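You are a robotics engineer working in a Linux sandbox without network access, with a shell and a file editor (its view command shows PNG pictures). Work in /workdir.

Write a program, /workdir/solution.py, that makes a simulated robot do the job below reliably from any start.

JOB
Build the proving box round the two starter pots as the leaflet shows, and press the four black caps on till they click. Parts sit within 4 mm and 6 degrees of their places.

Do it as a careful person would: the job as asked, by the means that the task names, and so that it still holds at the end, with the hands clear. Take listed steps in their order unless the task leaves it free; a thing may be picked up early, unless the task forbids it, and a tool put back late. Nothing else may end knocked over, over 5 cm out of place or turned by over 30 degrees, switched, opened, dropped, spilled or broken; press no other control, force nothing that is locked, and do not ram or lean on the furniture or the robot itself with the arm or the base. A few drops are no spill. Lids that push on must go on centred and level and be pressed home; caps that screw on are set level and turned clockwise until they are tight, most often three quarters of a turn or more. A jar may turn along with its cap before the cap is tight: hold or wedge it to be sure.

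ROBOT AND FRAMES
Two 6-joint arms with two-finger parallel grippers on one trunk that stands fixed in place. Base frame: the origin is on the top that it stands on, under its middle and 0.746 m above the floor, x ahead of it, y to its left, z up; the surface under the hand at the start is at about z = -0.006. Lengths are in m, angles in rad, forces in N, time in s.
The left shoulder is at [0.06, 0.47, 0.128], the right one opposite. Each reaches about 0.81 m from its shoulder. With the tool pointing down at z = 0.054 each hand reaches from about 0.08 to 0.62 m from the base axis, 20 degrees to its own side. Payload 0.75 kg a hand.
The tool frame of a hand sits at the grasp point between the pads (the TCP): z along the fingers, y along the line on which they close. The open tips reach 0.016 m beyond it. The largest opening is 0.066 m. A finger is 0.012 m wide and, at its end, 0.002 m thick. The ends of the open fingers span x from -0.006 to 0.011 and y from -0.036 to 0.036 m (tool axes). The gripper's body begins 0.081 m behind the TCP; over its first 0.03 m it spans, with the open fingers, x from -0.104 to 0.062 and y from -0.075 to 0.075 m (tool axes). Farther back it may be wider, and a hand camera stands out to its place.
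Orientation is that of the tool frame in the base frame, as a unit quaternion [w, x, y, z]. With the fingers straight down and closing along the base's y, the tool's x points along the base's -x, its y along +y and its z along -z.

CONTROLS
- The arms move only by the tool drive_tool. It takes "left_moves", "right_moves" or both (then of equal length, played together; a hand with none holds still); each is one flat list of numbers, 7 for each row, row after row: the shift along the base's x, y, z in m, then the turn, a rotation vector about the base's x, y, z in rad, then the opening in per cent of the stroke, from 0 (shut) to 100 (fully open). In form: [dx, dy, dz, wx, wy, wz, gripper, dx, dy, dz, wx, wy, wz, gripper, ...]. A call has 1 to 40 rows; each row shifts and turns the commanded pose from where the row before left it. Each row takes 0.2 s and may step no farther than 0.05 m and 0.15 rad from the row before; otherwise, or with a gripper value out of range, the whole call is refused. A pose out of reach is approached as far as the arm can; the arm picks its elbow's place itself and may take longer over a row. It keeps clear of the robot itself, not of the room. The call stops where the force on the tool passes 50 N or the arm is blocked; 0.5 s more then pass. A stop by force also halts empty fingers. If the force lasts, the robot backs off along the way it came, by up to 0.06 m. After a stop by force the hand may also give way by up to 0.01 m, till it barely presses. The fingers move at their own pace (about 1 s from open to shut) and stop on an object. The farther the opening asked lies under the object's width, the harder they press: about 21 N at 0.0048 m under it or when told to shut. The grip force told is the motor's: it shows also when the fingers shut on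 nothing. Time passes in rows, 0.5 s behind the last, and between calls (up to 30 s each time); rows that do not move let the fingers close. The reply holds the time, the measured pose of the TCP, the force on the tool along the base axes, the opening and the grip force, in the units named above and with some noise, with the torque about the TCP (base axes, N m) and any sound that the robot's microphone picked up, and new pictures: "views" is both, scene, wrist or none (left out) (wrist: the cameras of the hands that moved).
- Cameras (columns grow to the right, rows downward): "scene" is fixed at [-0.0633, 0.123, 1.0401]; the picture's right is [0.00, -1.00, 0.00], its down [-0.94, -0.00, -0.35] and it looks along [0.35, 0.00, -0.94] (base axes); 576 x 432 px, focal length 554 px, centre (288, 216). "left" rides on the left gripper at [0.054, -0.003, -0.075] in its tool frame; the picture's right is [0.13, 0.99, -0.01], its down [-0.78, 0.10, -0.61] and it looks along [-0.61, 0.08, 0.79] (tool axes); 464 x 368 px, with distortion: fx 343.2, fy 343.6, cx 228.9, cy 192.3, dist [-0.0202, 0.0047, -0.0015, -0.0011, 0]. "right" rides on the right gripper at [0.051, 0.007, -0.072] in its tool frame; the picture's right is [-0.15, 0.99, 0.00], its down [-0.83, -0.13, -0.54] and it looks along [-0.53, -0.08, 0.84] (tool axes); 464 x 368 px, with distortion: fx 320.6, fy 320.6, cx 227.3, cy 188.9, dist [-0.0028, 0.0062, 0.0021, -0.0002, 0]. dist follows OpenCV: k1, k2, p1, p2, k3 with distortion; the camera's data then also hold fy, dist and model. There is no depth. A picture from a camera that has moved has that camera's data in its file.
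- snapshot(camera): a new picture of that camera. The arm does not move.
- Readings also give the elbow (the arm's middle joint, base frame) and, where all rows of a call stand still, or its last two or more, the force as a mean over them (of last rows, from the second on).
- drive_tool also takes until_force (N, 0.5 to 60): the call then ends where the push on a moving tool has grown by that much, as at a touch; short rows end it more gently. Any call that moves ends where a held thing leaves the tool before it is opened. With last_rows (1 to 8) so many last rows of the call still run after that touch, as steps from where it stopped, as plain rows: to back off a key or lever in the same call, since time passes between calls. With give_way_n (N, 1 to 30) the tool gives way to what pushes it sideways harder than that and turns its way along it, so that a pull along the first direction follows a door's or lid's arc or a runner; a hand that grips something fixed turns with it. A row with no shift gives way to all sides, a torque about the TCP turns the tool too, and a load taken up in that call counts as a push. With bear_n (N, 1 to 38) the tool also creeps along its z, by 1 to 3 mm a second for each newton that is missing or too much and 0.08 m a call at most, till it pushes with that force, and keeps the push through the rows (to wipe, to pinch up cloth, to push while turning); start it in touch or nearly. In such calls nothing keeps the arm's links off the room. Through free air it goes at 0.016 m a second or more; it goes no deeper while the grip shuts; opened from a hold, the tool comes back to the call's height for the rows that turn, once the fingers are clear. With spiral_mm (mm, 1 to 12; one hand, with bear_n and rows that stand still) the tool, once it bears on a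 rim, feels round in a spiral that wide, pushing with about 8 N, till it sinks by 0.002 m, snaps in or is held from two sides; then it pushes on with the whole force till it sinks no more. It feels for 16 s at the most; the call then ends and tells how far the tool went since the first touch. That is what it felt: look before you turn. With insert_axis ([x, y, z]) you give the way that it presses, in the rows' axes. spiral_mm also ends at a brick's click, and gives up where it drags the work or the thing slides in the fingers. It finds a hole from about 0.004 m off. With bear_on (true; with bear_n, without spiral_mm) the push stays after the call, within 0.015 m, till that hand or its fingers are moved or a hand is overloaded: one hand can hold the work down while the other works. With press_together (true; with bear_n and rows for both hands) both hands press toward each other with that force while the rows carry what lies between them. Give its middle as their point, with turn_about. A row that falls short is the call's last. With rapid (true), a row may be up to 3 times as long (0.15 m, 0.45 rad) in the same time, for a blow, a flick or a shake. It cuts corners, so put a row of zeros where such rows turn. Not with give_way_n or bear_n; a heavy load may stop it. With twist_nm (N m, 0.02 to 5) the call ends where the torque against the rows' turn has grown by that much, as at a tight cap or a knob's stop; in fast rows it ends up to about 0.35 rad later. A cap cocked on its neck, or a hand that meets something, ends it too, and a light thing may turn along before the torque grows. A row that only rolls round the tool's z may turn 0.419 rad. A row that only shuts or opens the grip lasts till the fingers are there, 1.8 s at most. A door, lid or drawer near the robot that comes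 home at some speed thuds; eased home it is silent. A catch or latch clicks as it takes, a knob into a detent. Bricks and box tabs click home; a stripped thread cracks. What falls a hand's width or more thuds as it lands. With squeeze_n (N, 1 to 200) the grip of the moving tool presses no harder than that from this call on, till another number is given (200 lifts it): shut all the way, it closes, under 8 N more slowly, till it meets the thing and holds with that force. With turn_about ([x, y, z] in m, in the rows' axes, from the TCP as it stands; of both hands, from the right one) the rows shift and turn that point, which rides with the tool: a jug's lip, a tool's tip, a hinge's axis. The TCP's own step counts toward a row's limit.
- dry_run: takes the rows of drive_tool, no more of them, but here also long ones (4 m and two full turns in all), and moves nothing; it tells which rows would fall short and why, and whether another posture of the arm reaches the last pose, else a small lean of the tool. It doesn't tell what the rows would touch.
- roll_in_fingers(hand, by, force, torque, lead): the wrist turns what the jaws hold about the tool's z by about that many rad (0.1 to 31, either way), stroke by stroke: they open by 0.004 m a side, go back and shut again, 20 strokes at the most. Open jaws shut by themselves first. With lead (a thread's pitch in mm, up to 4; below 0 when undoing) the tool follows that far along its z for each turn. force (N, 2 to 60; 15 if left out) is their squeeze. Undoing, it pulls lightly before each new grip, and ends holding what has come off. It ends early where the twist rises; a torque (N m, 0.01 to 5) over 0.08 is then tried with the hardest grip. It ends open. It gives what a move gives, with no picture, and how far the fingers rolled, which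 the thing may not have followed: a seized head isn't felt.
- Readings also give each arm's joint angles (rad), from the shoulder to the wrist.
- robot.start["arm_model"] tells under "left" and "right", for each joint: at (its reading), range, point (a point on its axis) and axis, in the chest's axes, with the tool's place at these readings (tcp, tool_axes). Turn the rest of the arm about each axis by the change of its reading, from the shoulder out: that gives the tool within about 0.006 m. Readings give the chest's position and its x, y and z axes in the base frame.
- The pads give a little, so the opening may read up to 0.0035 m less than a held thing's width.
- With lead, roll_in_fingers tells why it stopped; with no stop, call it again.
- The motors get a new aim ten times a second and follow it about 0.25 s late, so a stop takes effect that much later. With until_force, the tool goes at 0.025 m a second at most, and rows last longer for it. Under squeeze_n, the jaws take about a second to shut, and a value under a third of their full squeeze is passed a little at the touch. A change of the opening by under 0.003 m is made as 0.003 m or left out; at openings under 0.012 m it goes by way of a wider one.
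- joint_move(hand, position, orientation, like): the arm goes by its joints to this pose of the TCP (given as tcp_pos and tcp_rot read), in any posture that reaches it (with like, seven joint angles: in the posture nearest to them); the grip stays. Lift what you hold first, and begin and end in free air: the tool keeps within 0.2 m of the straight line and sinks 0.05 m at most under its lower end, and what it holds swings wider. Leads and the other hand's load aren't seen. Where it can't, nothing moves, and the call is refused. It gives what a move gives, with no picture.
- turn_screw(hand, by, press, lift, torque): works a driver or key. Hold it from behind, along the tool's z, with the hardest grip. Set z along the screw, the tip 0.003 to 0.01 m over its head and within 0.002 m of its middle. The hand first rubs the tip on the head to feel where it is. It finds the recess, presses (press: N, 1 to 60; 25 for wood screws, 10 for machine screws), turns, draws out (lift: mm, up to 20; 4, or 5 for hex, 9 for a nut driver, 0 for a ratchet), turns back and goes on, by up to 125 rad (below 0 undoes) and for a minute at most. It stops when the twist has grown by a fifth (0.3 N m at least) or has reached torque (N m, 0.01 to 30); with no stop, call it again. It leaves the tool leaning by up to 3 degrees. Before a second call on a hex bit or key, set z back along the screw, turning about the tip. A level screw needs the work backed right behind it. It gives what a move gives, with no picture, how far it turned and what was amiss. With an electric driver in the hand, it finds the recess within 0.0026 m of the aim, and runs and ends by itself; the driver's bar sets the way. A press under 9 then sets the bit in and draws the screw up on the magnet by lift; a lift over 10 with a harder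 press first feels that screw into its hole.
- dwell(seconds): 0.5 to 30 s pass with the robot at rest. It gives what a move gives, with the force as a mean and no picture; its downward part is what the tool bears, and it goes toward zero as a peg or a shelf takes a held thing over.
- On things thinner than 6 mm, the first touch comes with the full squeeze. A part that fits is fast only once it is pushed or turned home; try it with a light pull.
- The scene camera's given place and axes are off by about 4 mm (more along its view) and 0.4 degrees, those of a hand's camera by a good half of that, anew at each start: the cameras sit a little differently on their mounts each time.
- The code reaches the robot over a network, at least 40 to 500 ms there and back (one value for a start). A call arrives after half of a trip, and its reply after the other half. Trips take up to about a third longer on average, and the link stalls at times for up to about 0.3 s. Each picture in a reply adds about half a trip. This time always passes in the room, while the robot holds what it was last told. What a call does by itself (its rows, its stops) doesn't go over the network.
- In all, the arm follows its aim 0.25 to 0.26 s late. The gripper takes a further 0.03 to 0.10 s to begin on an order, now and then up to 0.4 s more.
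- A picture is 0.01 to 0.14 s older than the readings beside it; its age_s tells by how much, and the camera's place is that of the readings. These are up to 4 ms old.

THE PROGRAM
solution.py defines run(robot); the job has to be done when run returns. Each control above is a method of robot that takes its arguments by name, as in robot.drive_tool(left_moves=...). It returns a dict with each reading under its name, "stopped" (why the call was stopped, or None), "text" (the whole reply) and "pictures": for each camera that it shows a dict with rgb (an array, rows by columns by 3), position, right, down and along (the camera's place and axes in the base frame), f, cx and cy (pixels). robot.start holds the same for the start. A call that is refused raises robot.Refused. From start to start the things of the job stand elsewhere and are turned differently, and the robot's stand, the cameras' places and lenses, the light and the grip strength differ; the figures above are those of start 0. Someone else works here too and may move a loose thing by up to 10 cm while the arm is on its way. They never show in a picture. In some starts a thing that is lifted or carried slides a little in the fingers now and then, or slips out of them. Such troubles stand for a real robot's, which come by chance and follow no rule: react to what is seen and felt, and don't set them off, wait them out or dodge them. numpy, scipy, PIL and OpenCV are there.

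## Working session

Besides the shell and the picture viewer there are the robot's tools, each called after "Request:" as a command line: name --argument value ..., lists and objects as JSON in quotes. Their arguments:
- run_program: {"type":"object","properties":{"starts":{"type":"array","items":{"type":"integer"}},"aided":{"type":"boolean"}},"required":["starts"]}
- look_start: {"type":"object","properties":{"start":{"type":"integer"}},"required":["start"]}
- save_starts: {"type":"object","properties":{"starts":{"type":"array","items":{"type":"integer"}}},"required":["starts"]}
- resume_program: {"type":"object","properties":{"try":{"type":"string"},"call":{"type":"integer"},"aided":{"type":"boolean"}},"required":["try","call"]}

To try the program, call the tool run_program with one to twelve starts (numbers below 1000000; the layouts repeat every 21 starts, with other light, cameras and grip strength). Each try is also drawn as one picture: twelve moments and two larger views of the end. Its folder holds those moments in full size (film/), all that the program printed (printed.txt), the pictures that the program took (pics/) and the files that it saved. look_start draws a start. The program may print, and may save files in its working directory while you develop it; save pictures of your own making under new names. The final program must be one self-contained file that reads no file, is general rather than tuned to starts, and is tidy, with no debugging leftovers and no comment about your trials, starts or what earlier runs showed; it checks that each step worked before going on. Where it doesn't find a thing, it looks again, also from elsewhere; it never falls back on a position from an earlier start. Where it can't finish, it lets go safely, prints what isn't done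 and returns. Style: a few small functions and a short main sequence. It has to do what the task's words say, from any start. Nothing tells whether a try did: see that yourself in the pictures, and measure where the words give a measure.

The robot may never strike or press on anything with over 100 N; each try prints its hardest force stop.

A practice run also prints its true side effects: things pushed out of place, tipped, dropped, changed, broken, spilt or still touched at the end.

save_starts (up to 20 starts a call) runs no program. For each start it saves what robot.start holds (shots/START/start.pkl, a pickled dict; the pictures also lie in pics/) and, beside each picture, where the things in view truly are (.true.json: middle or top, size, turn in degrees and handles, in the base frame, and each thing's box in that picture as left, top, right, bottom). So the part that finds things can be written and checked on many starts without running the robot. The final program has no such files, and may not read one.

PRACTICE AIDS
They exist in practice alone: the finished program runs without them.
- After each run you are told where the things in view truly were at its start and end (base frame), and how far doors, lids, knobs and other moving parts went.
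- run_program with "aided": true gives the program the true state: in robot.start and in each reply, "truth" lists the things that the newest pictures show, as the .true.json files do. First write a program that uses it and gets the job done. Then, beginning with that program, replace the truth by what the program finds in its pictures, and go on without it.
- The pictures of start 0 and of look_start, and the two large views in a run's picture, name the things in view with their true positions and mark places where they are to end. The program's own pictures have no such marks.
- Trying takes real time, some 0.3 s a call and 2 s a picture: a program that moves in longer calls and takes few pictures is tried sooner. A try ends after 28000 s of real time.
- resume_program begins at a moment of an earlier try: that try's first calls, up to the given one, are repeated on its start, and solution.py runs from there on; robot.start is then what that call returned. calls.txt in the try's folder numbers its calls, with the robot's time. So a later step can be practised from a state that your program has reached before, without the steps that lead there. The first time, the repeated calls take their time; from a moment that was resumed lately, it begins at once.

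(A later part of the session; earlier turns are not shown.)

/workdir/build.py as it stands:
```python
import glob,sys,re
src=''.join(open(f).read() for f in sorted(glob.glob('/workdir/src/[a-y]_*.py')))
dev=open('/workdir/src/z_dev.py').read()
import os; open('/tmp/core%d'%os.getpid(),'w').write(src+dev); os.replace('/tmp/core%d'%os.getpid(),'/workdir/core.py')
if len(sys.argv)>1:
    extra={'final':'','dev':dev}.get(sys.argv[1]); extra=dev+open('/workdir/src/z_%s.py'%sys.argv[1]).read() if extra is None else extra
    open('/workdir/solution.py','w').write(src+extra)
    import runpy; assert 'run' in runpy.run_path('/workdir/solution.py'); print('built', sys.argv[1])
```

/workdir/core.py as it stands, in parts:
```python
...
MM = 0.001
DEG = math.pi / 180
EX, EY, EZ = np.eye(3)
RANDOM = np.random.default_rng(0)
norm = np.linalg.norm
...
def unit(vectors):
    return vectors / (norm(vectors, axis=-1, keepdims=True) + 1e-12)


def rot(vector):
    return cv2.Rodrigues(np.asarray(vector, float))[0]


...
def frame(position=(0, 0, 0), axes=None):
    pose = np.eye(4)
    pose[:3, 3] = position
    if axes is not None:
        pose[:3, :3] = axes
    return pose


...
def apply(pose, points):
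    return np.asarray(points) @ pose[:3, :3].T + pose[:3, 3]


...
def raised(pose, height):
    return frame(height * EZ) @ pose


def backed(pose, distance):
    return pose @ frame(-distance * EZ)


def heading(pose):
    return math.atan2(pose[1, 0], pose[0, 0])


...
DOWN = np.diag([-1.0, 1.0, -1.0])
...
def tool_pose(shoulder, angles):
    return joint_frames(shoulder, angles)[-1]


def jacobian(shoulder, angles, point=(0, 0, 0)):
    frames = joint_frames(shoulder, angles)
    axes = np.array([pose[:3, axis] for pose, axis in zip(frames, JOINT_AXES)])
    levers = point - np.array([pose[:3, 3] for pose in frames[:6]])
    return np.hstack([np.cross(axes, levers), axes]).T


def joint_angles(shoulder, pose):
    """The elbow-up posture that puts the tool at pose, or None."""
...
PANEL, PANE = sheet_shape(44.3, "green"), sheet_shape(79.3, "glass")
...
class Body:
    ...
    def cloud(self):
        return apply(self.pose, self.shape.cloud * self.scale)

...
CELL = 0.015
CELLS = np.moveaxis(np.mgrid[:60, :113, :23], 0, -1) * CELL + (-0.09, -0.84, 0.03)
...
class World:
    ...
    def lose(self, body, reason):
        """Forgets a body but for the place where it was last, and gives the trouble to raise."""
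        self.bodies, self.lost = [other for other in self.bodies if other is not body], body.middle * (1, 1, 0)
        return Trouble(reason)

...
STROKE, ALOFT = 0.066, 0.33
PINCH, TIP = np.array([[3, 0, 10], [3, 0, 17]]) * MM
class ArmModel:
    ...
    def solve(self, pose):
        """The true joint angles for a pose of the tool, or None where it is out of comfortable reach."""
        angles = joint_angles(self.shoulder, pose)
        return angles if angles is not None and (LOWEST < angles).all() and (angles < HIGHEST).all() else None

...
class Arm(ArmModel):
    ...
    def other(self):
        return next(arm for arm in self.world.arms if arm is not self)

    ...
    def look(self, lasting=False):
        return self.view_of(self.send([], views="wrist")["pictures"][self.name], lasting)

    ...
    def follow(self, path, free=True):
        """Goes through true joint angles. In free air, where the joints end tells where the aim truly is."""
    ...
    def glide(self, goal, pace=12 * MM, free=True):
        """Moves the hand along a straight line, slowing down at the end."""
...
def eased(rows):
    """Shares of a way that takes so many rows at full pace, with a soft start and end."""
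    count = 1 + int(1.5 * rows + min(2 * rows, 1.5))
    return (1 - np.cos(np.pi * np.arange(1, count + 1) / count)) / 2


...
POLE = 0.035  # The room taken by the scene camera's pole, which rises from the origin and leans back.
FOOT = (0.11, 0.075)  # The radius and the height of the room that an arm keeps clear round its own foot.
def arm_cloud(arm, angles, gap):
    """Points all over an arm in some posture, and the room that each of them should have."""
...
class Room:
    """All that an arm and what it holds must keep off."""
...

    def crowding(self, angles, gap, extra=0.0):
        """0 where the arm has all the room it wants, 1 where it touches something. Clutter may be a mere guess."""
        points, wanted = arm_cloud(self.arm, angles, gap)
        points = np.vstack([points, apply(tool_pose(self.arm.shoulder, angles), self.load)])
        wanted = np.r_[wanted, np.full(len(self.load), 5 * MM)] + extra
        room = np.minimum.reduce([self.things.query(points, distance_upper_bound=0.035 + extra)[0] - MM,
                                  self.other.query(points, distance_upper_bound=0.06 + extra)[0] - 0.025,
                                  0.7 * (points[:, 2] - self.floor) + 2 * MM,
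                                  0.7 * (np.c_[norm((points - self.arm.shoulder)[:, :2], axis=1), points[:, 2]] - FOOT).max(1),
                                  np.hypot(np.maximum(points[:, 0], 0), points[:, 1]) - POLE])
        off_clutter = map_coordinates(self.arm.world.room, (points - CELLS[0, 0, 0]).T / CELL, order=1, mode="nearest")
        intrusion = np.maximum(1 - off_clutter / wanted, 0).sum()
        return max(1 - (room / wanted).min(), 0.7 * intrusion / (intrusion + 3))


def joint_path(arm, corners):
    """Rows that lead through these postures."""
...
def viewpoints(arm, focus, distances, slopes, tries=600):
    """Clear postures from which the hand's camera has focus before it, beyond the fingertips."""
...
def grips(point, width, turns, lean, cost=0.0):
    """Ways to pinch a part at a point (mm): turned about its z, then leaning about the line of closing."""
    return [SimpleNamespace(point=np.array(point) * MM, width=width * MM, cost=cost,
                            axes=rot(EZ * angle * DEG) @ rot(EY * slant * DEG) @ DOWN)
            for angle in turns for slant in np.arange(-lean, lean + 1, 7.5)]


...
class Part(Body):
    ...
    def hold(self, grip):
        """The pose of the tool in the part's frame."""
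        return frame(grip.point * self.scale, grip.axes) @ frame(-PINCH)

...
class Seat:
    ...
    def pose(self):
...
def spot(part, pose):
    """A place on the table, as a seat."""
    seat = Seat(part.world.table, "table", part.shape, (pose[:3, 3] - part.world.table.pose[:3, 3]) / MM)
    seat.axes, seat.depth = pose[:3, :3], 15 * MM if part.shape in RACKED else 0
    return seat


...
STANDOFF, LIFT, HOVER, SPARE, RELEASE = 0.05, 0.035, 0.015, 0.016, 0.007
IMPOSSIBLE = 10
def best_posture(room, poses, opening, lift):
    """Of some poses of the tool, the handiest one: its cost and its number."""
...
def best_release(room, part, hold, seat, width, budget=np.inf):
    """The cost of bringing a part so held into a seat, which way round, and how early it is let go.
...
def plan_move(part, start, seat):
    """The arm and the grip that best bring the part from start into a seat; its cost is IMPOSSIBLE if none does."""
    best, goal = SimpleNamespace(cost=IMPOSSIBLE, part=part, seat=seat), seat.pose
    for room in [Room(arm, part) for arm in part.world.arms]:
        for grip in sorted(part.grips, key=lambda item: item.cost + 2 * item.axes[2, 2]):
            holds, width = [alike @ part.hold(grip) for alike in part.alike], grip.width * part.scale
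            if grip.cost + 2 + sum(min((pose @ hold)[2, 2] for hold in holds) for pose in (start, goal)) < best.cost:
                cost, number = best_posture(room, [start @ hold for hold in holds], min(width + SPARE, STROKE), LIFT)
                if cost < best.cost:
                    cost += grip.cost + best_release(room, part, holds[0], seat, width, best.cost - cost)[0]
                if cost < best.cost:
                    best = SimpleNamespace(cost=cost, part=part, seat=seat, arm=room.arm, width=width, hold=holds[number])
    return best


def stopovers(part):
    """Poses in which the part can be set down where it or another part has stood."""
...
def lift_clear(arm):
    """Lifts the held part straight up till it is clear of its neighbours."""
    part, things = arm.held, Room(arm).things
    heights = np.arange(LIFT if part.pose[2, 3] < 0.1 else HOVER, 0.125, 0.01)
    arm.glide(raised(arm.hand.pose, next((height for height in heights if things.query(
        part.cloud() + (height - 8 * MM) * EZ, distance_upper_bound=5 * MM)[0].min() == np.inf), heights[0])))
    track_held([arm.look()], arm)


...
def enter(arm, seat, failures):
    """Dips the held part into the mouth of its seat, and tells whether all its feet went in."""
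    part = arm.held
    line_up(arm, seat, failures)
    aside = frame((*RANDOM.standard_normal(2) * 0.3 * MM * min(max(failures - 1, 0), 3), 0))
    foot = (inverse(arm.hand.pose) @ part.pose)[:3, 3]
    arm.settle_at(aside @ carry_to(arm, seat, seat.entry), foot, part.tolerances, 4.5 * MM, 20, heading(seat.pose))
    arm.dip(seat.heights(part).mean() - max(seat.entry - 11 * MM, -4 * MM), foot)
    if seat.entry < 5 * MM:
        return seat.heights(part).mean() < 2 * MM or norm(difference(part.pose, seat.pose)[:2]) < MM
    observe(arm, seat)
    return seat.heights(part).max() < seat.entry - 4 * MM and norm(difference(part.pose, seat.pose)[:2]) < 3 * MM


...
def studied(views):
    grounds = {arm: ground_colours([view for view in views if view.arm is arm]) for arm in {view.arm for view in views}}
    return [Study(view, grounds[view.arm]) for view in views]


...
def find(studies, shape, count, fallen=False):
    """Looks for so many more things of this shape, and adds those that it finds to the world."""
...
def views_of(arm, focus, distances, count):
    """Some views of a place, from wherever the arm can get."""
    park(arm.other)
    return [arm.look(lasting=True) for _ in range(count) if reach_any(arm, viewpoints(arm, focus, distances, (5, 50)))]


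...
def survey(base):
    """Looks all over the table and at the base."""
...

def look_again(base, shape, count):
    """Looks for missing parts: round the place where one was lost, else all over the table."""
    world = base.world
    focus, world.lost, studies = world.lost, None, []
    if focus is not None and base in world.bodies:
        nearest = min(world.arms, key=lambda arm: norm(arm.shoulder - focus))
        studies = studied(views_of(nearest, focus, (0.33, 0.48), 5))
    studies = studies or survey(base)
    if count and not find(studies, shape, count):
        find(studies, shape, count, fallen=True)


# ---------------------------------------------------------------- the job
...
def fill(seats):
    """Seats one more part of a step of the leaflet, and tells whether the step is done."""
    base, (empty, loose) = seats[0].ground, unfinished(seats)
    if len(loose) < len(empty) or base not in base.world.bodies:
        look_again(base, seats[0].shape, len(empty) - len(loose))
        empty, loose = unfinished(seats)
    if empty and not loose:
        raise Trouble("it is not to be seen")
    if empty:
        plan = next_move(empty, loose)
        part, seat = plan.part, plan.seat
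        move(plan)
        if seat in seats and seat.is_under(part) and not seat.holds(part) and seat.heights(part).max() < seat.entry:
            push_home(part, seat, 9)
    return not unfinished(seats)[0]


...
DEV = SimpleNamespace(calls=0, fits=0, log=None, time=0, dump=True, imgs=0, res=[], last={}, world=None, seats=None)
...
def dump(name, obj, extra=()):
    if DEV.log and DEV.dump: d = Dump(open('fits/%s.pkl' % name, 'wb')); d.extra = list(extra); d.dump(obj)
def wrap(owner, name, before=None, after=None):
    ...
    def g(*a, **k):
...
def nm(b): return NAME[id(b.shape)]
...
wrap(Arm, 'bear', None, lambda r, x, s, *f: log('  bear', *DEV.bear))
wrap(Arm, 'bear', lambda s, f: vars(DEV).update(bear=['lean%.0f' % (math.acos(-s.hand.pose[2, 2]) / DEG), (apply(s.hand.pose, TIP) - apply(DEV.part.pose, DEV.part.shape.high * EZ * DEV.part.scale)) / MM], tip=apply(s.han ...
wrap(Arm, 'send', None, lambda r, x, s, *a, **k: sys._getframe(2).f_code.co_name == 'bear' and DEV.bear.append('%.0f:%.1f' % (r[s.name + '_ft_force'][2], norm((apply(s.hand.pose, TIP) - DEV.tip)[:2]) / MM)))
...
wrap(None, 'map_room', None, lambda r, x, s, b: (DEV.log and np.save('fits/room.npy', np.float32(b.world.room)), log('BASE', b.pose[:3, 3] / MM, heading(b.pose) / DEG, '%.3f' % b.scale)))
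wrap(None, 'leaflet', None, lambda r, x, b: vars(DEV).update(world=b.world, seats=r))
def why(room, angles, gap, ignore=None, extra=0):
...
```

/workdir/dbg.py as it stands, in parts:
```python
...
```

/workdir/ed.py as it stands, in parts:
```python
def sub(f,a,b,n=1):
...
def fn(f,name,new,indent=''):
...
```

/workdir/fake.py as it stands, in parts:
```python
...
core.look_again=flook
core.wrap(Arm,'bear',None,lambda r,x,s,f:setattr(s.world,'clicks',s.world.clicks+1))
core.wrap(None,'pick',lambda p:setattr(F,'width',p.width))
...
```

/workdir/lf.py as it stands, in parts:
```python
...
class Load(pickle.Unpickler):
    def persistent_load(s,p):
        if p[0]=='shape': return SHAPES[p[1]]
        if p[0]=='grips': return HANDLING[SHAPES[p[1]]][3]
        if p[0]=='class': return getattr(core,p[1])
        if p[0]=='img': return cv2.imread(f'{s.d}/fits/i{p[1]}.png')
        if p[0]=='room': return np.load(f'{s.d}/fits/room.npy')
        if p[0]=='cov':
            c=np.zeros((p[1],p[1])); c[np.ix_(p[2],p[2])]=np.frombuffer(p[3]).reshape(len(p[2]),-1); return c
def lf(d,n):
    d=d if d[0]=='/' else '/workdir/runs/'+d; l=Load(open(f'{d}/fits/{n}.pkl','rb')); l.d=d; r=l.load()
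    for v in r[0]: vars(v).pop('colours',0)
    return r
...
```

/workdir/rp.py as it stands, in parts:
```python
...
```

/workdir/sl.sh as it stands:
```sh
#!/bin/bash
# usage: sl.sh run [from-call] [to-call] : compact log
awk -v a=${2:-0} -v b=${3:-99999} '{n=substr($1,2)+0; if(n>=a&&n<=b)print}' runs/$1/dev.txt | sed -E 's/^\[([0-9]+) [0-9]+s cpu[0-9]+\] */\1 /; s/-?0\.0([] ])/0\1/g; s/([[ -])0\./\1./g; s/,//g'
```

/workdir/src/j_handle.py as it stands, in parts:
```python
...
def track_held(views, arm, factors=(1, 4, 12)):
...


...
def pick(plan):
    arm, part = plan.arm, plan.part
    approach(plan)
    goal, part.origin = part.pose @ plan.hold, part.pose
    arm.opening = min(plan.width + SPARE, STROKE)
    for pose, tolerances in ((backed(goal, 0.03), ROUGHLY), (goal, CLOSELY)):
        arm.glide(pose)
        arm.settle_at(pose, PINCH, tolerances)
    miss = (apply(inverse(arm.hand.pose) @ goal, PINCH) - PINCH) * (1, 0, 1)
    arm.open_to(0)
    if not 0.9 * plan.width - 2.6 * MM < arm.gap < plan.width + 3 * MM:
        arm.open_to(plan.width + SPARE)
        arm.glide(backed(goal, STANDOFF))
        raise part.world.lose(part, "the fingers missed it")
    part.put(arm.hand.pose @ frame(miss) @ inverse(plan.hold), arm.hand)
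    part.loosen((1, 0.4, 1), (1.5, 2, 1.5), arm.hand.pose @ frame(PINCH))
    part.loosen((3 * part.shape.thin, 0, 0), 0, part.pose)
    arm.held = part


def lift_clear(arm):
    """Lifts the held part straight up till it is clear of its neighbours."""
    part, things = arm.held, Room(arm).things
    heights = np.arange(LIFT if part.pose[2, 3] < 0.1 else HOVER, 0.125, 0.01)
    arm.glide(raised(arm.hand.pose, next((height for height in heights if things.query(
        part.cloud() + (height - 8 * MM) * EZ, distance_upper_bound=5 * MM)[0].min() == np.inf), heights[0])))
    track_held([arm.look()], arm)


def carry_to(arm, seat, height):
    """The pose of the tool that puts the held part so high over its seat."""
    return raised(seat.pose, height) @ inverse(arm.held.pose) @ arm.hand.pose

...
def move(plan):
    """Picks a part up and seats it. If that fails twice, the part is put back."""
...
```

```bash
cd /workdir && cat > e1.py <<'E'
from ed import *
sub('z_dev',"wrap(None, 'leaflet'","wrap(None, 'studied', lambda V: dump('views%d' % DEV.calls, (V, DEV.seats), V))\nwrap(None, 'leaflet'")
sub('z_dev',"""wrap(Arm, 'bear', lambda s, f: vars(DEV).update(bear=['lean%.0f' % (math.acos(-s.hand.pose[2, 2]) / DEG), (apply(s.hand.pose, TIP) -""","""wrap(Arm, 'bear', lambda s, f, pt: vars(DEV).update(bear=['lean%.0f' % (math.acos(-s.hand.pose[2, 2]) / DEG), (apply(s.hand.pose, pt) -""")
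E
python3 e1.py; sed -i "s/lambda r,x,s,f:setattr/lambda r,x,s,*f:setattr/" fake.py; sed -i "s|if p\[0\]=='room': return np.load(f'{s.d}/fits/room.npy')|if p[0]=='room': return np.load(f'{s.d}/fits/room.npy') if os.path.exists(f'{s.d}/fits/room.npy') else np.ones(CELLS.shape[:3])|" lf.py; sed -i "s/    for v in r\[0\]: vars(v).pop('colours',0)/    for v in r[0]: vars(v).pop('colours',0)\n    for a in getattr(r[0][0],'ground',r[0][0]).world.arms: vars(a).setdefault('stops',[])/" lf.py; grep -E "PLAN|TROUBLE" /tmp/f19/dev.txt | sed -n 8,11p | cut -c1-140; cat > t38.py <<'E'
from lf import *
np.set_printoptions(precision=2)
S,step=lf('/tmp/f19','fill279'); w=S[0].ground.world; print(S[0].ground.pose[:3,3],heading(S[0].ground.pose)/DEG,w.scale)
for p in [b for b in w.bodies if b.shape in(PANEL,PANE)]: print(nm(p),p.pose[:3,3],round(heading(p.pose)/DEG))
for a in w.arms:
  for p in [b for b in w.bodies if b.shape is PANEL]:
    room=Room(a,p); print(a.name,'pick',np.array([best_posture(room,[p.pose@x@p.hold(g) for x in p.alike],.02,LIFT)[0] for g in p.grips]).round(1).tolist())
  for seat in S[8:10]: print(a.name,seat.name,np.array([best_release(room,p,p.hold(g),seat,.004)[0] for g in p.grips]).round(1).tolist())
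seat=S[8]
for off in (0,15,30):
 for g in grips((off,0,87),4,[0,180],75):
  for x in p.alike:
    T=seat.pose@x@p.hold(g); Q=[joint_angles(a.shoulder,t) for t in (raised(T,.028),raised(T,seat.entry+HOVER))]
    if Q[1] is not None and Q[1][2]>.3 and T[2,0]>0: print(off,T[:3,2],Q[1],why(room,Q[0],.011,p))
E
python3 t38.py
```

```text
[235 569s cpu12] PLAN post 4 right 0.58 lean 38 [272.0 -156.0 4.8]
[279 645s cpu14] PLAN right end panel right 0.07 lean 8 [329.0 -183.0 4.9]
[308 705s cpu15] TROUBLE no grip brings it to its seat @ lose<next_move<fill<persist<build<run
[308 705s cpu15] TROUBLE fake @ flook<fill<persist<build<run<run
[ 0.34  0.02 -0.  ] -98.0 0.95
PANE [ 0.39 -0.22  0.  ] -98
PANEL [ 0.33 -0.18  0.  ] -98
PANE [ 0.44 -0.23  0.  ] -98
PANEL [ 0.31 -0.3   0.  ] -98
left pick [inf, inf, inf, inf, inf, inf, inf, inf, inf, inf, inf, inf, inf, inf, inf, inf, inf]
left pick [inf, inf, inf, inf, inf, inf, inf, inf, inf, inf, inf, inf, inf, inf, inf, inf, inf]
left left end panel [1.2, 0.8, 0.5, 0.3, 0.2, 0.1, 0.0, 0.0, 0.0, 0.1, 0.1, 0.1, 0.2, 0.3, 0.7, 1.0, 1.3]
left right end panel [1.1, 0.8, 0.5, 0.4, inf, inf, inf, inf, inf, inf, inf, inf, inf, 0.5, 0.7, 1.0, 1.3]
right pick [1.4, 1.2, 1.0, 0.3, 0.2, 0.1, 0.0, 0.0, 0.0, 0.0, 0.1, 0.1, 0.2, inf, inf, inf, inf]
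right pick [0.7, 0.6, 0.4, 0.3, 0.2, 0.1, 0.1, 0.0, 0.0, 0.0, 0.0, 0.1, 0.1, 0.3, 0.4, 0.5, 0.7]
right left end panel [inf, inf, inf, inf, inf, inf, inf, inf, inf, inf, inf, inf, inf, inf, inf, inf, inf]
right right end panel [1.1, 0.8, 0.4, 0.3, 0.2, 0.1, 0.1, 0.1, 0.1, 0.1, 0.1, 0.1, 0.2, 0.3, 0.6, 0.9, 1.3]
```

```bash
cd /workdir && cat > t38.py <<'E'
from lf import *
np.set_printoptions(precision=2)
S,step=lf('/tmp/f19','fill279'); w=S[0].ground.world
a=w.arms[0]; p=[b for b in w.bodies if b.shape is PANEL][0]; room=Room(a,p)
for off in (0,-15,-30):
 for g in grips((off,0,87),4,[0,180],75):
    T=p.pose@p.hold(g); Q=[joint_angles(a.shoulder,t) for t in (T,backed(T,STANDOFF),raised(T,LIFT))]
    if all(q is not None for q in Q) and T[2,2]<-.55: print(off,T[:3,2],T[2,0].round(1),np.array(Q)[:,2],why(room,Q[0],.02,p),'%.2f'%best_posture(room,[T],.02,LIFT)[0])
E
python3 t38.py; sed -n 30,60p t24.py
```

```text
0 [-0.11 -0.79 -0.61] -0.8 [0.81 1.04 0.74] 1.03 POST [64, 22, -105] inf
0 [-0.1  -0.7  -0.71] -0.7 [0.57 0.83 0.4 ] 0.75 POST [64, 22, -105] inf
0 [-0.1  -0.7  -0.71] 0.7 [0.64 0.87 0.51] 1.03 POST [-81, -20, -81] inf
0 [-0.11 -0.79 -0.61] 0.8 [0.85 1.06 0.78] 1.04 WHEAT [-80, 24, -111] inf
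-15 [-0.11 -0.79 -0.61] -0.8 [0.92 1.12 0.86] 0.79 POST [64, 22, -69] 1.63
-15 [-0.1  -0.7  -0.71] -0.7 [0.73 0.93 0.63] 0.71 POST [64, 22, -69] 1.43
-15 [-0.1  -0.7  -0.71] 0.7 [0.78 0.97 0.69] 1.03 POST [-63, -20, -81] inf
-15 [-0.11 -0.79 -0.61] 0.8 [0.95 1.14 0.89] 1.03 POST [-48, -24, -81] inf
-30 [-0.11 -0.79 -0.61] -0.8 [1.02 1.19 0.96] 1.03 POST [41, 22, -82] inf
-30 [-0.1  -0.7  -0.71] -0.7 [0.86 1.02 0.77] 1.04 POST [64, 22, -69] inf
-30 [-0.08 -0.6  -0.79] -0.6 [0.61 0.78 0.44] 1.00 POST [64, 22, -69] inf
-30 [-0.08 -0.6  -0.79] 0.6 [0.68 0.83 0.54] 1.06 WHEAT [-85, 24, -81] inf
-30 [-0.1  -0.7  -0.71] 0.7 [0.9  1.05 0.82] 1.03 WHEAT [-69, 24, -86] inf
-30 [-0.11 -0.79 -0.61] 0.8 [1.04 1.21 0.99] 1.00 WHEAT [-69, 24, -86] inf
    for v in V:
        p=v.project(g); m=v.covered(v.robot,7); pi=np.clip(p,0,(463,367)).astype(int); ok=v.shows(p)&~m[pi[...,1],pi[...,0]]
        wt=ok*abs(unit(g-v.pose[:3,3])[...,2])**10; S+=wt[...,None]*v.rgb[pi[...,1],pi[...,0]]; W+=wt
    im=np.uint8(S/W[...,None]); cv2.putText(im,str(n),(3,14),0,.5,(0,255,255))
    for z,c in((.04,(0,0,255)),(.12,(0,255,0)),(.24,(255,0,0)),(.35,(255,255,255))):
        g[...,2]=z; o=map_coordinates(w.room,np.moveaxis(g-CELLS[0,0,0],-1,0)/CELL,order=1,mode='nearest')<0
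        cv2.drawContours(im,cv2.findContours(np.uint8(o),cv2.RETR_LIST,1)[0],-1,c,1)
    return im
ALL=[f'013_start{n}' for n in(0,5,7,10,12,13,16,18)]+[3,11]
def job(n):
    w,V,T,b=detect(n); map_room(w.S,b); return mosaic(w,V,n)
if __name__=='__main__':
    import multiprocessing as mp
    save(grid(mp.Pool(2,maxtasksperchild=1).map(job,ALL,1),3),'/tmp/o.png')
```

```bash
cd /workdir && cat > e1.py <<'E'
from ed import *
fn('i_moves','next_move','''
def by_way_of_table(part, seat):
    """The first half of the easiest move with a stopover, or None."""
    best, least = None, IMPOSSIBLE
    for pose in stopovers(part):
        onward = plan_move(part, pose, seat).cost if least > 2 else IMPOSSIBLE
        if onward < least and (plan := plan_move(part, part.pose, spot(part, pose))).cost + onward < least:
            best, least = plan, plan.cost + onward
    return best


def by_moving_up(part, seat, seats):
    """The move by which a twin of the part goes on to the seat and leaves its own one to it, or None."""
    twins = [other.part for other in seats if other.part and plan_move(part, part.pose, other).cost < IMPOSSIBLE]
    return next((plan for twin in twins if (plan := plan_move(twin, twin.pose, seat)).cost < IMPOSSIBLE), None)


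def next_move(seats, parts):
    """Shares out the parts among the empty seats and gives the easiest move."""
    plans = [[plan_move(part, part.pose, seat) for part in parts] for seat in seats if not seat.part]
    costs = np.array([[plan.cost for plan in row] for row in plans])
    best = min((plans[row][column] for row, column in zip(*linear_sum_assignment(costs ** 2))), key=lambda plan: plan.cost)
    part, seat = best.part, best.seat
    if best.cost == IMPOSSIBLE and not (best := by_way_of_table(part, seat) or by_moving_up(part, seat, seats)):
        raise part.world.lose(part, "no grip brings it to its seat")
    return best
''')
sub('i_moves','''    best, goal = SimpleNamespace(cost=IMPOSSIBLE, part=part, seat=seat), seat.pose
''','''    best, goal = SimpleNamespace(cost=IMPOSSIBLE, part=part, seat=seat), seat.pose
    lift = part.seat.entry + HOVER if part.seat else LIFT
''')
sub('i_moves','min(width + SPARE, STROKE), LIFT)','min(width + SPARE, STROKE), lift)')
sub('m_job','next_move(empty, loose)','next_move(seats, loose)')
sub('j_handle','''goal, part.origin = part.pose @ plan.hold, part.pose
''','''goal, part.origin = part.pose @ plan.hold, part.origin if part.seat else part.pose
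''')
fn('j_handle','lift_clear','''
def lift_clear(arm):
    """Lifts the held part straight up till it is clear of its seat and its neighbours."""
    part, things = arm.held, Room(arm).things
    if seat := part.seat:
        seat.part = part.seat = None
        arm.glide(raised(arm.hand.pose, seat.entry), 6 * MM, free=False)
    heights = np.arange(LIFT, 0.125, 0.01) if part.pose[2, 3] < 0.1 else [HOVER]
    gaps = (things.query(part.cloud() + (height - 8 * MM) * EZ, distance_upper_bound=5 * MM)[0].min() for height in heights)
    arm.glide(raised(arm.hand.pose, next((height for height, gap in zip(heights, gaps) if gap == np.inf), heights[0])))
    track_held([arm.look()], arm)
''')
fn('l_survey','look_again','''
def look_again(base, shape, count):
    """Looks for missing parts: round the place where one was lost, unless that was tried last, else all over the table."""
    world = base.world
    focus, world.lost, studies = world.lost, None, []
    if focus is not None and base in world.bodies:
        nearest = min(world.arms, key=lambda arm: norm(arm.shoulder - focus))
        studies = studied(views_of(nearest, focus, (0.33, 0.48), 5))
    studies = studies or survey(base)
    if count and not find(studies, shape, count):
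        find(studies, shape, count, fallen=True)
'''.replace(', unless that was tried last',''))
E
python3 e1.py; grep -n "LIFT" src/j_handle.py; ./sl.sh 015_start13 645 690 | cut -c1-170 | head -24
```

```text
100:    heights = np.arange(LIFT, 0.125, 0.01) if part.pose[2, 3] < 0.1 else [HOVER]
646 fit#184 CAP r BAD 11/20/1 12/20/1 [0 0 0] [0 0 0]
652 fit#185 CAP rrr BAD 18/47/3 19/47/2 [0 0 0] [0 0 0]
652 TROUBLE it is not where it was @ lose<approach<pick<move<fill
663 FOUND CAP  [80 35 31 22] [331.7 -465.3 12.7]t0
663 PLAN cap 4 right .12 lean 15 [331.6 -465.3 2.2]
666 fit#186 CAP r ok 79/26/1+ [0 -.2 .1] [0 -.2 6.0]
666 colour .65
667 settle [-.3 .7 .9] -> [-.3 .7 .9] 0
669 settle [-.4 1.5 .6] -> [-1.3 .2 -.6] 1
670 picked gap 18.7 of 19.9
672 fit#187 CAP r ok 71/25/2+ [-.4 .4 1.4] [-.8 -.8 0]
675 watch True [-288 9 360] doubt .83
677 fit#188 BASE* rl ok 84/176/4+ [0 0 0] [0 0 -.1]
677 fit#189 CAP rl ok 74/33/1+ [.1 .3 -.3] [.9 -.1 .4]
677 over cap 4 early 0
680 fit#190 BASE* rl ok 84/146/1+ [0 0 0] [0 0 0]
680 fit#191 CAP rl ok 69/32/1+ 69/32/1 [.1 .1 -.1] [.6 -.3 .1]
680 lined doubt .54
682 settle [.4 -1.8 3.3] -> [-.2 -.2 3.5] 2
682 hover [.1 -.3 14.7][.2 .8 .3]
683 dipped [.3 -.2 2.0][-.8 0 .2] F[-7.3 -5.9 -.7] g18.7
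685 fit#192 BASE* rl ok 87/127/1+ [-.1 0 0] [0 0 0]
685 fit#193 CAP rl ok 67/32/1+ 67/32/0 67/32/0 [0 -.1 .1] [.3 -.2 .3]
685 entered [.4 -.1 2.1][-.6 .3 .5]
```

```bash
cd /workdir && cat > e1.py <<'E'
from ed import *
sub('j_handle','np.arange(LIFT, 0.125, 0.01) if part.pose[2, 3] < 0.1 else [HOVER]','np.arange(LIFT if part.pose[2, 3] < 0.1 else HOVER, 0.125, 0.01)')
E
python3 e1.py; python3 build.py dev; (timeout 560 python3 fake.py 19 > /tmp/a.txt 2>&1 &  timeout 560 python3 fake.py 9 > /tmp/b.txt 2>&1; wait); cut -c1-900 /tmp/a.txt /tmp/b.txt
```

```text
built dev
The box is built and its four caps are pressed on.
19  water dish L0.05 0 | pot shelf L0.03 8 | rye pot L0.01 0 | wheat pot L0.07 15 | post 2 R0.01 0 | post 3 R0.04 8 | post 1 R0.36 30 | post 4 R0.60 38 | Rend panel R0.07 8 | Lend panel L0.73 38 | Rend panel R0.08 8 | front pane R0.19 23 | back pane R0.37 30 | lid L0.06 8 | cap 2 R0.00 0 | cap 3 R0.02 8 | cap 4 L0.25 23 | cap 1 R0.45 30 | thermometer R1.08 53  [689 1238s cpu66] END []

The box is built and its four caps are pressed on.
9  water dish L0.73 0 | pot shelf L0.01 0 | rye pot L0.00 0 | wheat pot L0.00 0 | post 4 L0.05 8 | post 3 L0.14 15 | post 2 R0.38 30 | post 1 L0.44 30 | post 1 L0.44 30 | Lend panel L0.10 15 | Rend panel L0.73 38 | front pane L0.52 23 | back pane L0.83 38 | lid L0.03 0 | cap 1 L0.00 0 | cap 2 L0.02 0 | cap 3 L0.05 8 | cap 4 L0.17 15 | thermometer L1.70 60  [993 1529s cpu65] END []
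[399 666s cpu27] TROUBLE it does not go in @ place<move<fill<persist
[495 777s cpu31] TROUBLE it does not go in @ place<move<fill<persist
```

```bash
cd /workdir && awk '/PLAN post 1/{f=1} f' /tmp/f9/dev.txt | grep -v fit# | head -16 | cut -c1-150
```

```text
[316 551s cpu22] PLAN post 1 left 0.44 lean 30 [299.0 -121.0 5.3]
[320 567s cpu22]   settle [-0.1 -0.1 -0.0] -> [-0.1 -0.1 -0.0] 0
[321 569s cpu22]   settle [0.0 0.0 -0.1] -> [0.0 0.0 -0.1] 0
[322 570s cpu22]   picked gap 20.4 of 20.4
[325 580s cpu23]   watch False [637, -101, 404] doubt 1.44
[327 582s cpu23]   over post 1 early 0
[330 586s cpu23]   watch False [637, -101, 404] doubt 1.05
[331 586s cpu23]   watch False [637, -101, 404] doubt 0.88
[332 587s cpu23]   lined doubt 0.80
[333 588s cpu23]   settle [0.0 -0.0 5.0] -> [1.5 -0.4 4.4] 1
[333 588s cpu23]   hover [0.4 1.5 20.7][0.1 0.1 -0.3]
[334 591s cpu23]   dipped [-1.7 -4.0 5.4][-2.9 1.2 -0.3] F[-1.0 0.2 -0.4] g20.4
[336 593s cpu23]   MISSED [-1.7 -4.0 5.4][-2.9 1.2 -0.3]
[339 596s cpu24]   watch False [637, -101, 404] doubt 1.03
[340 597s cpu24]   watch False [637, -101, 404] doubt 0.87
[341 598s cpu24]   lined doubt 0.79
```

```bash
cd /workdir && (./sl.sh 015_start10 346 392; ./sl.sh 015_start10 424 468; ./sl.sh 015_start6 480 532) | grep -E "over |hover|dipped|MISSED|entered|lined" | cut -c1-90 | awk '{ $1=""; printf "%s |", $0; if ($0 ~ /MISSED|entered/) print "" }' | sed 's/ g[0-9.]* / /'
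```

```text
 over right end panel early 0 | lined doubt .47 | hover [-.2 -.3 108.8][-.3 .1 -.1] | dipped [-3.6 .1 104.6][0 0 .2] F[.7 4.0 11.0] | MISSED [-2.4 -.1 104.4][0 0 -.3] |
 lined doubt .40 | hover [-.2 -.6 108.5][-.1 -.2 -.3] | dipped [-2.6 .1 104.2][.2 -.3 -.2] F[.1 .2 8.6] | MISSED [-2.2 -.4 104.3][.1 -.2 -.1] |
 lined doubt .43 | hover [.1 -.3 106.5][-.1 -.1 0] | dipped [-3.6 .2 104.2][.2 .1 .3] F[-.1 2.4 9.7] | MISSED [-2.9 .4 104.1][.4 .1 -.4] |
 lined doubt .43 | hover [.6 .7 106.3][-.2 -.3 -.1] | dipped [2.1 .1 93.1][-.5 -1.9 -.1] F[-4.0 -9.0 -3.9] | hover [-.2 -.2 107.2][.8 -.4 -.4] | dipped [1.9 3.5 103.4][.7 0 -.5] F[-4.2 4.9 6.3] g3.1 | MISSED [.8 3.0 103.1][1.1 0 -.2] |
 lined doubt .44 | hover [-.2 .6 108.6][.2 .1 -.4] | dipped [1.2 5.2 104.2][.2 .6 -.4] F[-4.5 5.0 6.5] | MISSED [.6 4.9 104.1][.4 .7 -.1] |
 lined doubt .49 | hover [.1 .1 108.5][0 -.1 .4] | dipped [1.2 5.1 104.4][.3 .7 .2] F[-4.0 5.1 8.0] | MISSED [.9 4.9 104.5][.4 .7 .3] |
 lined doubt .49 | hover [-1.4 .8 108.5][.2 0 .5] | dipped [-1.1 1.9 93.6][-1.1 1.3 .5] F[-2.2 3.0 -.3] | entered [-1.3 1.2 93.6][-1.1 1.3 .5] |
 hover [-.3 .2 98.2][-.5 -.2 -.1] | dipped [-2.7 1.6 91.9][-.8 -.2 -.2] F[1.4 .2 7.7] | MISSED [-3.0 .8 91.7][-1.0 -.1 0] |
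 lined doubt .40 | hover [0 -.1 97.6][-.2 0 0] | dipped [-2.0 .4 92.5][-.4 0 0] F[-2.5 -3.1 5.8] | MISSED [-2.3 .3 92.4][-.4 .4 .2] |
 lined doubt .44 | hover [.5 .3 96.7][0 .1 0] | dipped [-2.2 .1 92.5][-.5 .3 0] F[-6.2 -6.5 3.2] | MISSED [-.7 -.2 92.2][-.5 -.3 .1] |
 lined doubt .43 |
```

```bash
cd /workdir && grep -c "watch False" runs/015*/dev.txt /tmp/f9/dev.txt | tr '\n' ' '; cat > t38.py <<'E'
from lf import *
S,step=lf('/tmp/f9','fill316'); w=S[0].ground.world; a=w.arms[1]; f=S[4].pose[:3,3]+.06*EZ; print(f)
for d in ((.17,.3),(.3,.5),(.5,.7)):
    n=0;m=0
    for _ in range(3000):
        axes=rot(EZ*RANDOM.uniform(0,6.28))@rot(EY*RANDOM.uniform(15,80)*DEG)@rot(EZ*RANDOM.uniform(0,6.28))@DOWN@rot(EY*math.asin(.6))
        q=a.solve(frame(f-axes@(unit(np.array([-.6,0,.8]))*RANDOM.uniform(*d)+a.mount.value[:3,3]),axes)); n+=q is not None; m+=q is not None and abs(q[3])<1.4
    t=time.time(); print(d,n,m,len(list(viewpoints(a,f,d,(15,80),3000))),time.time()-t)
E
python3 t38.py
```

```text
runs/015_start0/dev.txt:0 runs/015_start10/dev.txt:0 runs/015_start13/dev.txt:0 runs/015_start4/dev.txt:0 runs/015_start5/dev.txt:0 runs/015_start6/dev.txt:0 runs/015_start8/dev.txt:0 runs/015_start9/dev.txt:0 /tmp/f9/dev.txt:133 [0.29 0.29 0.07]
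(0.17, 0.3) 222 152 0 0.3662831783294678
(0.3, 0.5) 295 209 0 0.3046891689300537
(0.5, 0.7) 256 197 0 0.29569387435913086
```

```bash
cd /workdir && cat > e1.py <<'E'
from ed import *
fn('f_plan','crowding','''
    def crowding(self, angles, gap, extra=0.0):
        """0 where the arm has all the room it wants, 1 where it touches something. Clutter may be a mere guess."""
        (points, wanted), tool = arm_cloud(self.arm, angles, gap), tool_pose(self.arm.shoulder, angles)
        points = np.vstack([points, apply(tool, self.load)])
        wanted = np.r_[wanted, np.full(len(self.load), 5 * MM)] + extra
        off_foot = (np.c_[norm((points - self.arm.shoulder)[:, :2], axis=1), points[:, 2]] - FOOT).max(1)
        room = np.minimum.reduce([self.things.query(points, distance_upper_bound=0.035 + extra)[0] - MM,
                                  self.other.query(points, distance_upper_bound=0.06 + extra)[0] - 0.025,
                                  0.7 * (points[:, 2] - self.floor) + 2 * MM,
                                  np.where(norm(points - tool[:3, 3], axis=1) < 0.2, 0.7 * off_foot, 1),
                                  np.hypot(np.maximum(points[:, 0], 0), points[:, 1]) - POLE])
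        off_clutter = map_coordinates(self.arm.world.room, (points - CELLS[0, 0, 0]).T / CELL, order=1, mode="nearest")
        intrusion = np.maximum(1 - off_clutter / wanted, 0).sum()
        return max(1 - (room / wanted).min(), 0.7 * intrusion / (intrusion + 3))
''','    ')
fn('e_arm','dip','''
    def dip(self, depth, point, further=0.0):
        """Lowers a point of the hand by the shoulder alone, so that the other joints stay put, then further on plumb."""
        angles = self.posture.angles
        rates = jacobian(self.shoulder, angles, apply(self.hand.pose, point))
        swing, plumb = -np.eye(6)[1] / rates[2, 1], -np.linalg.inv(rates)[:, 2]
        stages = (depth + further) * eased(abs(depth + further) / (5 * MM))
        self.follow([angles + min(stage, depth) * swing + max(stage - depth, 0) * plumb for stage in stages], free=False)
''','    ')
sub('j_handle','''arm.dip(seat.heights(part).mean() - max(seat.entry - 11 * MM, -4 * MM), foot)''','''arm.dip(seat.heights(part).mean() - seat.entry + 4 * MM, foot, min(seat.entry, 7 * MM))''')
E
python3 e1.py; python3 build.py dev; (timeout 560 python3 fake.py 4 > /tmp/a.txt 2>&1 &  timeout 560 python3 fake.py 9 > /tmp/b.txt 2>&1; wait); cut -c1-600 /tmp/a.txt /tmp/b.txt; grep -c "watch False" /tmp/f[49]/dev.txt
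```

```text
built dev
The box is built and its four caps are pressed on.
4  water dish L0.72 0 | pot shelf L0.01 0 | rye pot L0.00 0 | wheat pot L0.00 0 | post 1 L0.04 8 | post 2 R0.26 23 | post 4 L0.26 23 | post 3 R0.65 38 | Lend panel L0.16 15 | Rend panel L1.10 45 | front pane L0.75 30 | back pane L1.45 45 | lid L0.03 0 | cap 4 L0.00 0 | cap 1 L0.02 8 | cap 2 L0.05 8 | cap 3 L0.07 15 | thermometer R1.53 60  [664 1457s cpu32] END []

The box is built and its four caps are pressed on.
9  water dish L0.73 0 | pot shelf L0.01 0 | rye pot L0.00 0 | wheat pot L0.00 0 | post 4 L0.05 0 | post 3 L0.13 15 | post 2 R0.36 30 | post 1 L0.42 30 | Lend panel L0.09 15 | Rend panel L0.69 38 | front pane L0.48 23 | back pane L0.78 38 | lid L0.03 0 | cap 1 L0.00 0 | cap 2 L0.00 0 | cap 3 L0.02 8 | cap 4 L0.13 15 | thermometer L1.69 60  [653 1424s cpu28] END []

/tmp/f4/dev.txt:0
/tmp/f9/dev.txt:0
```

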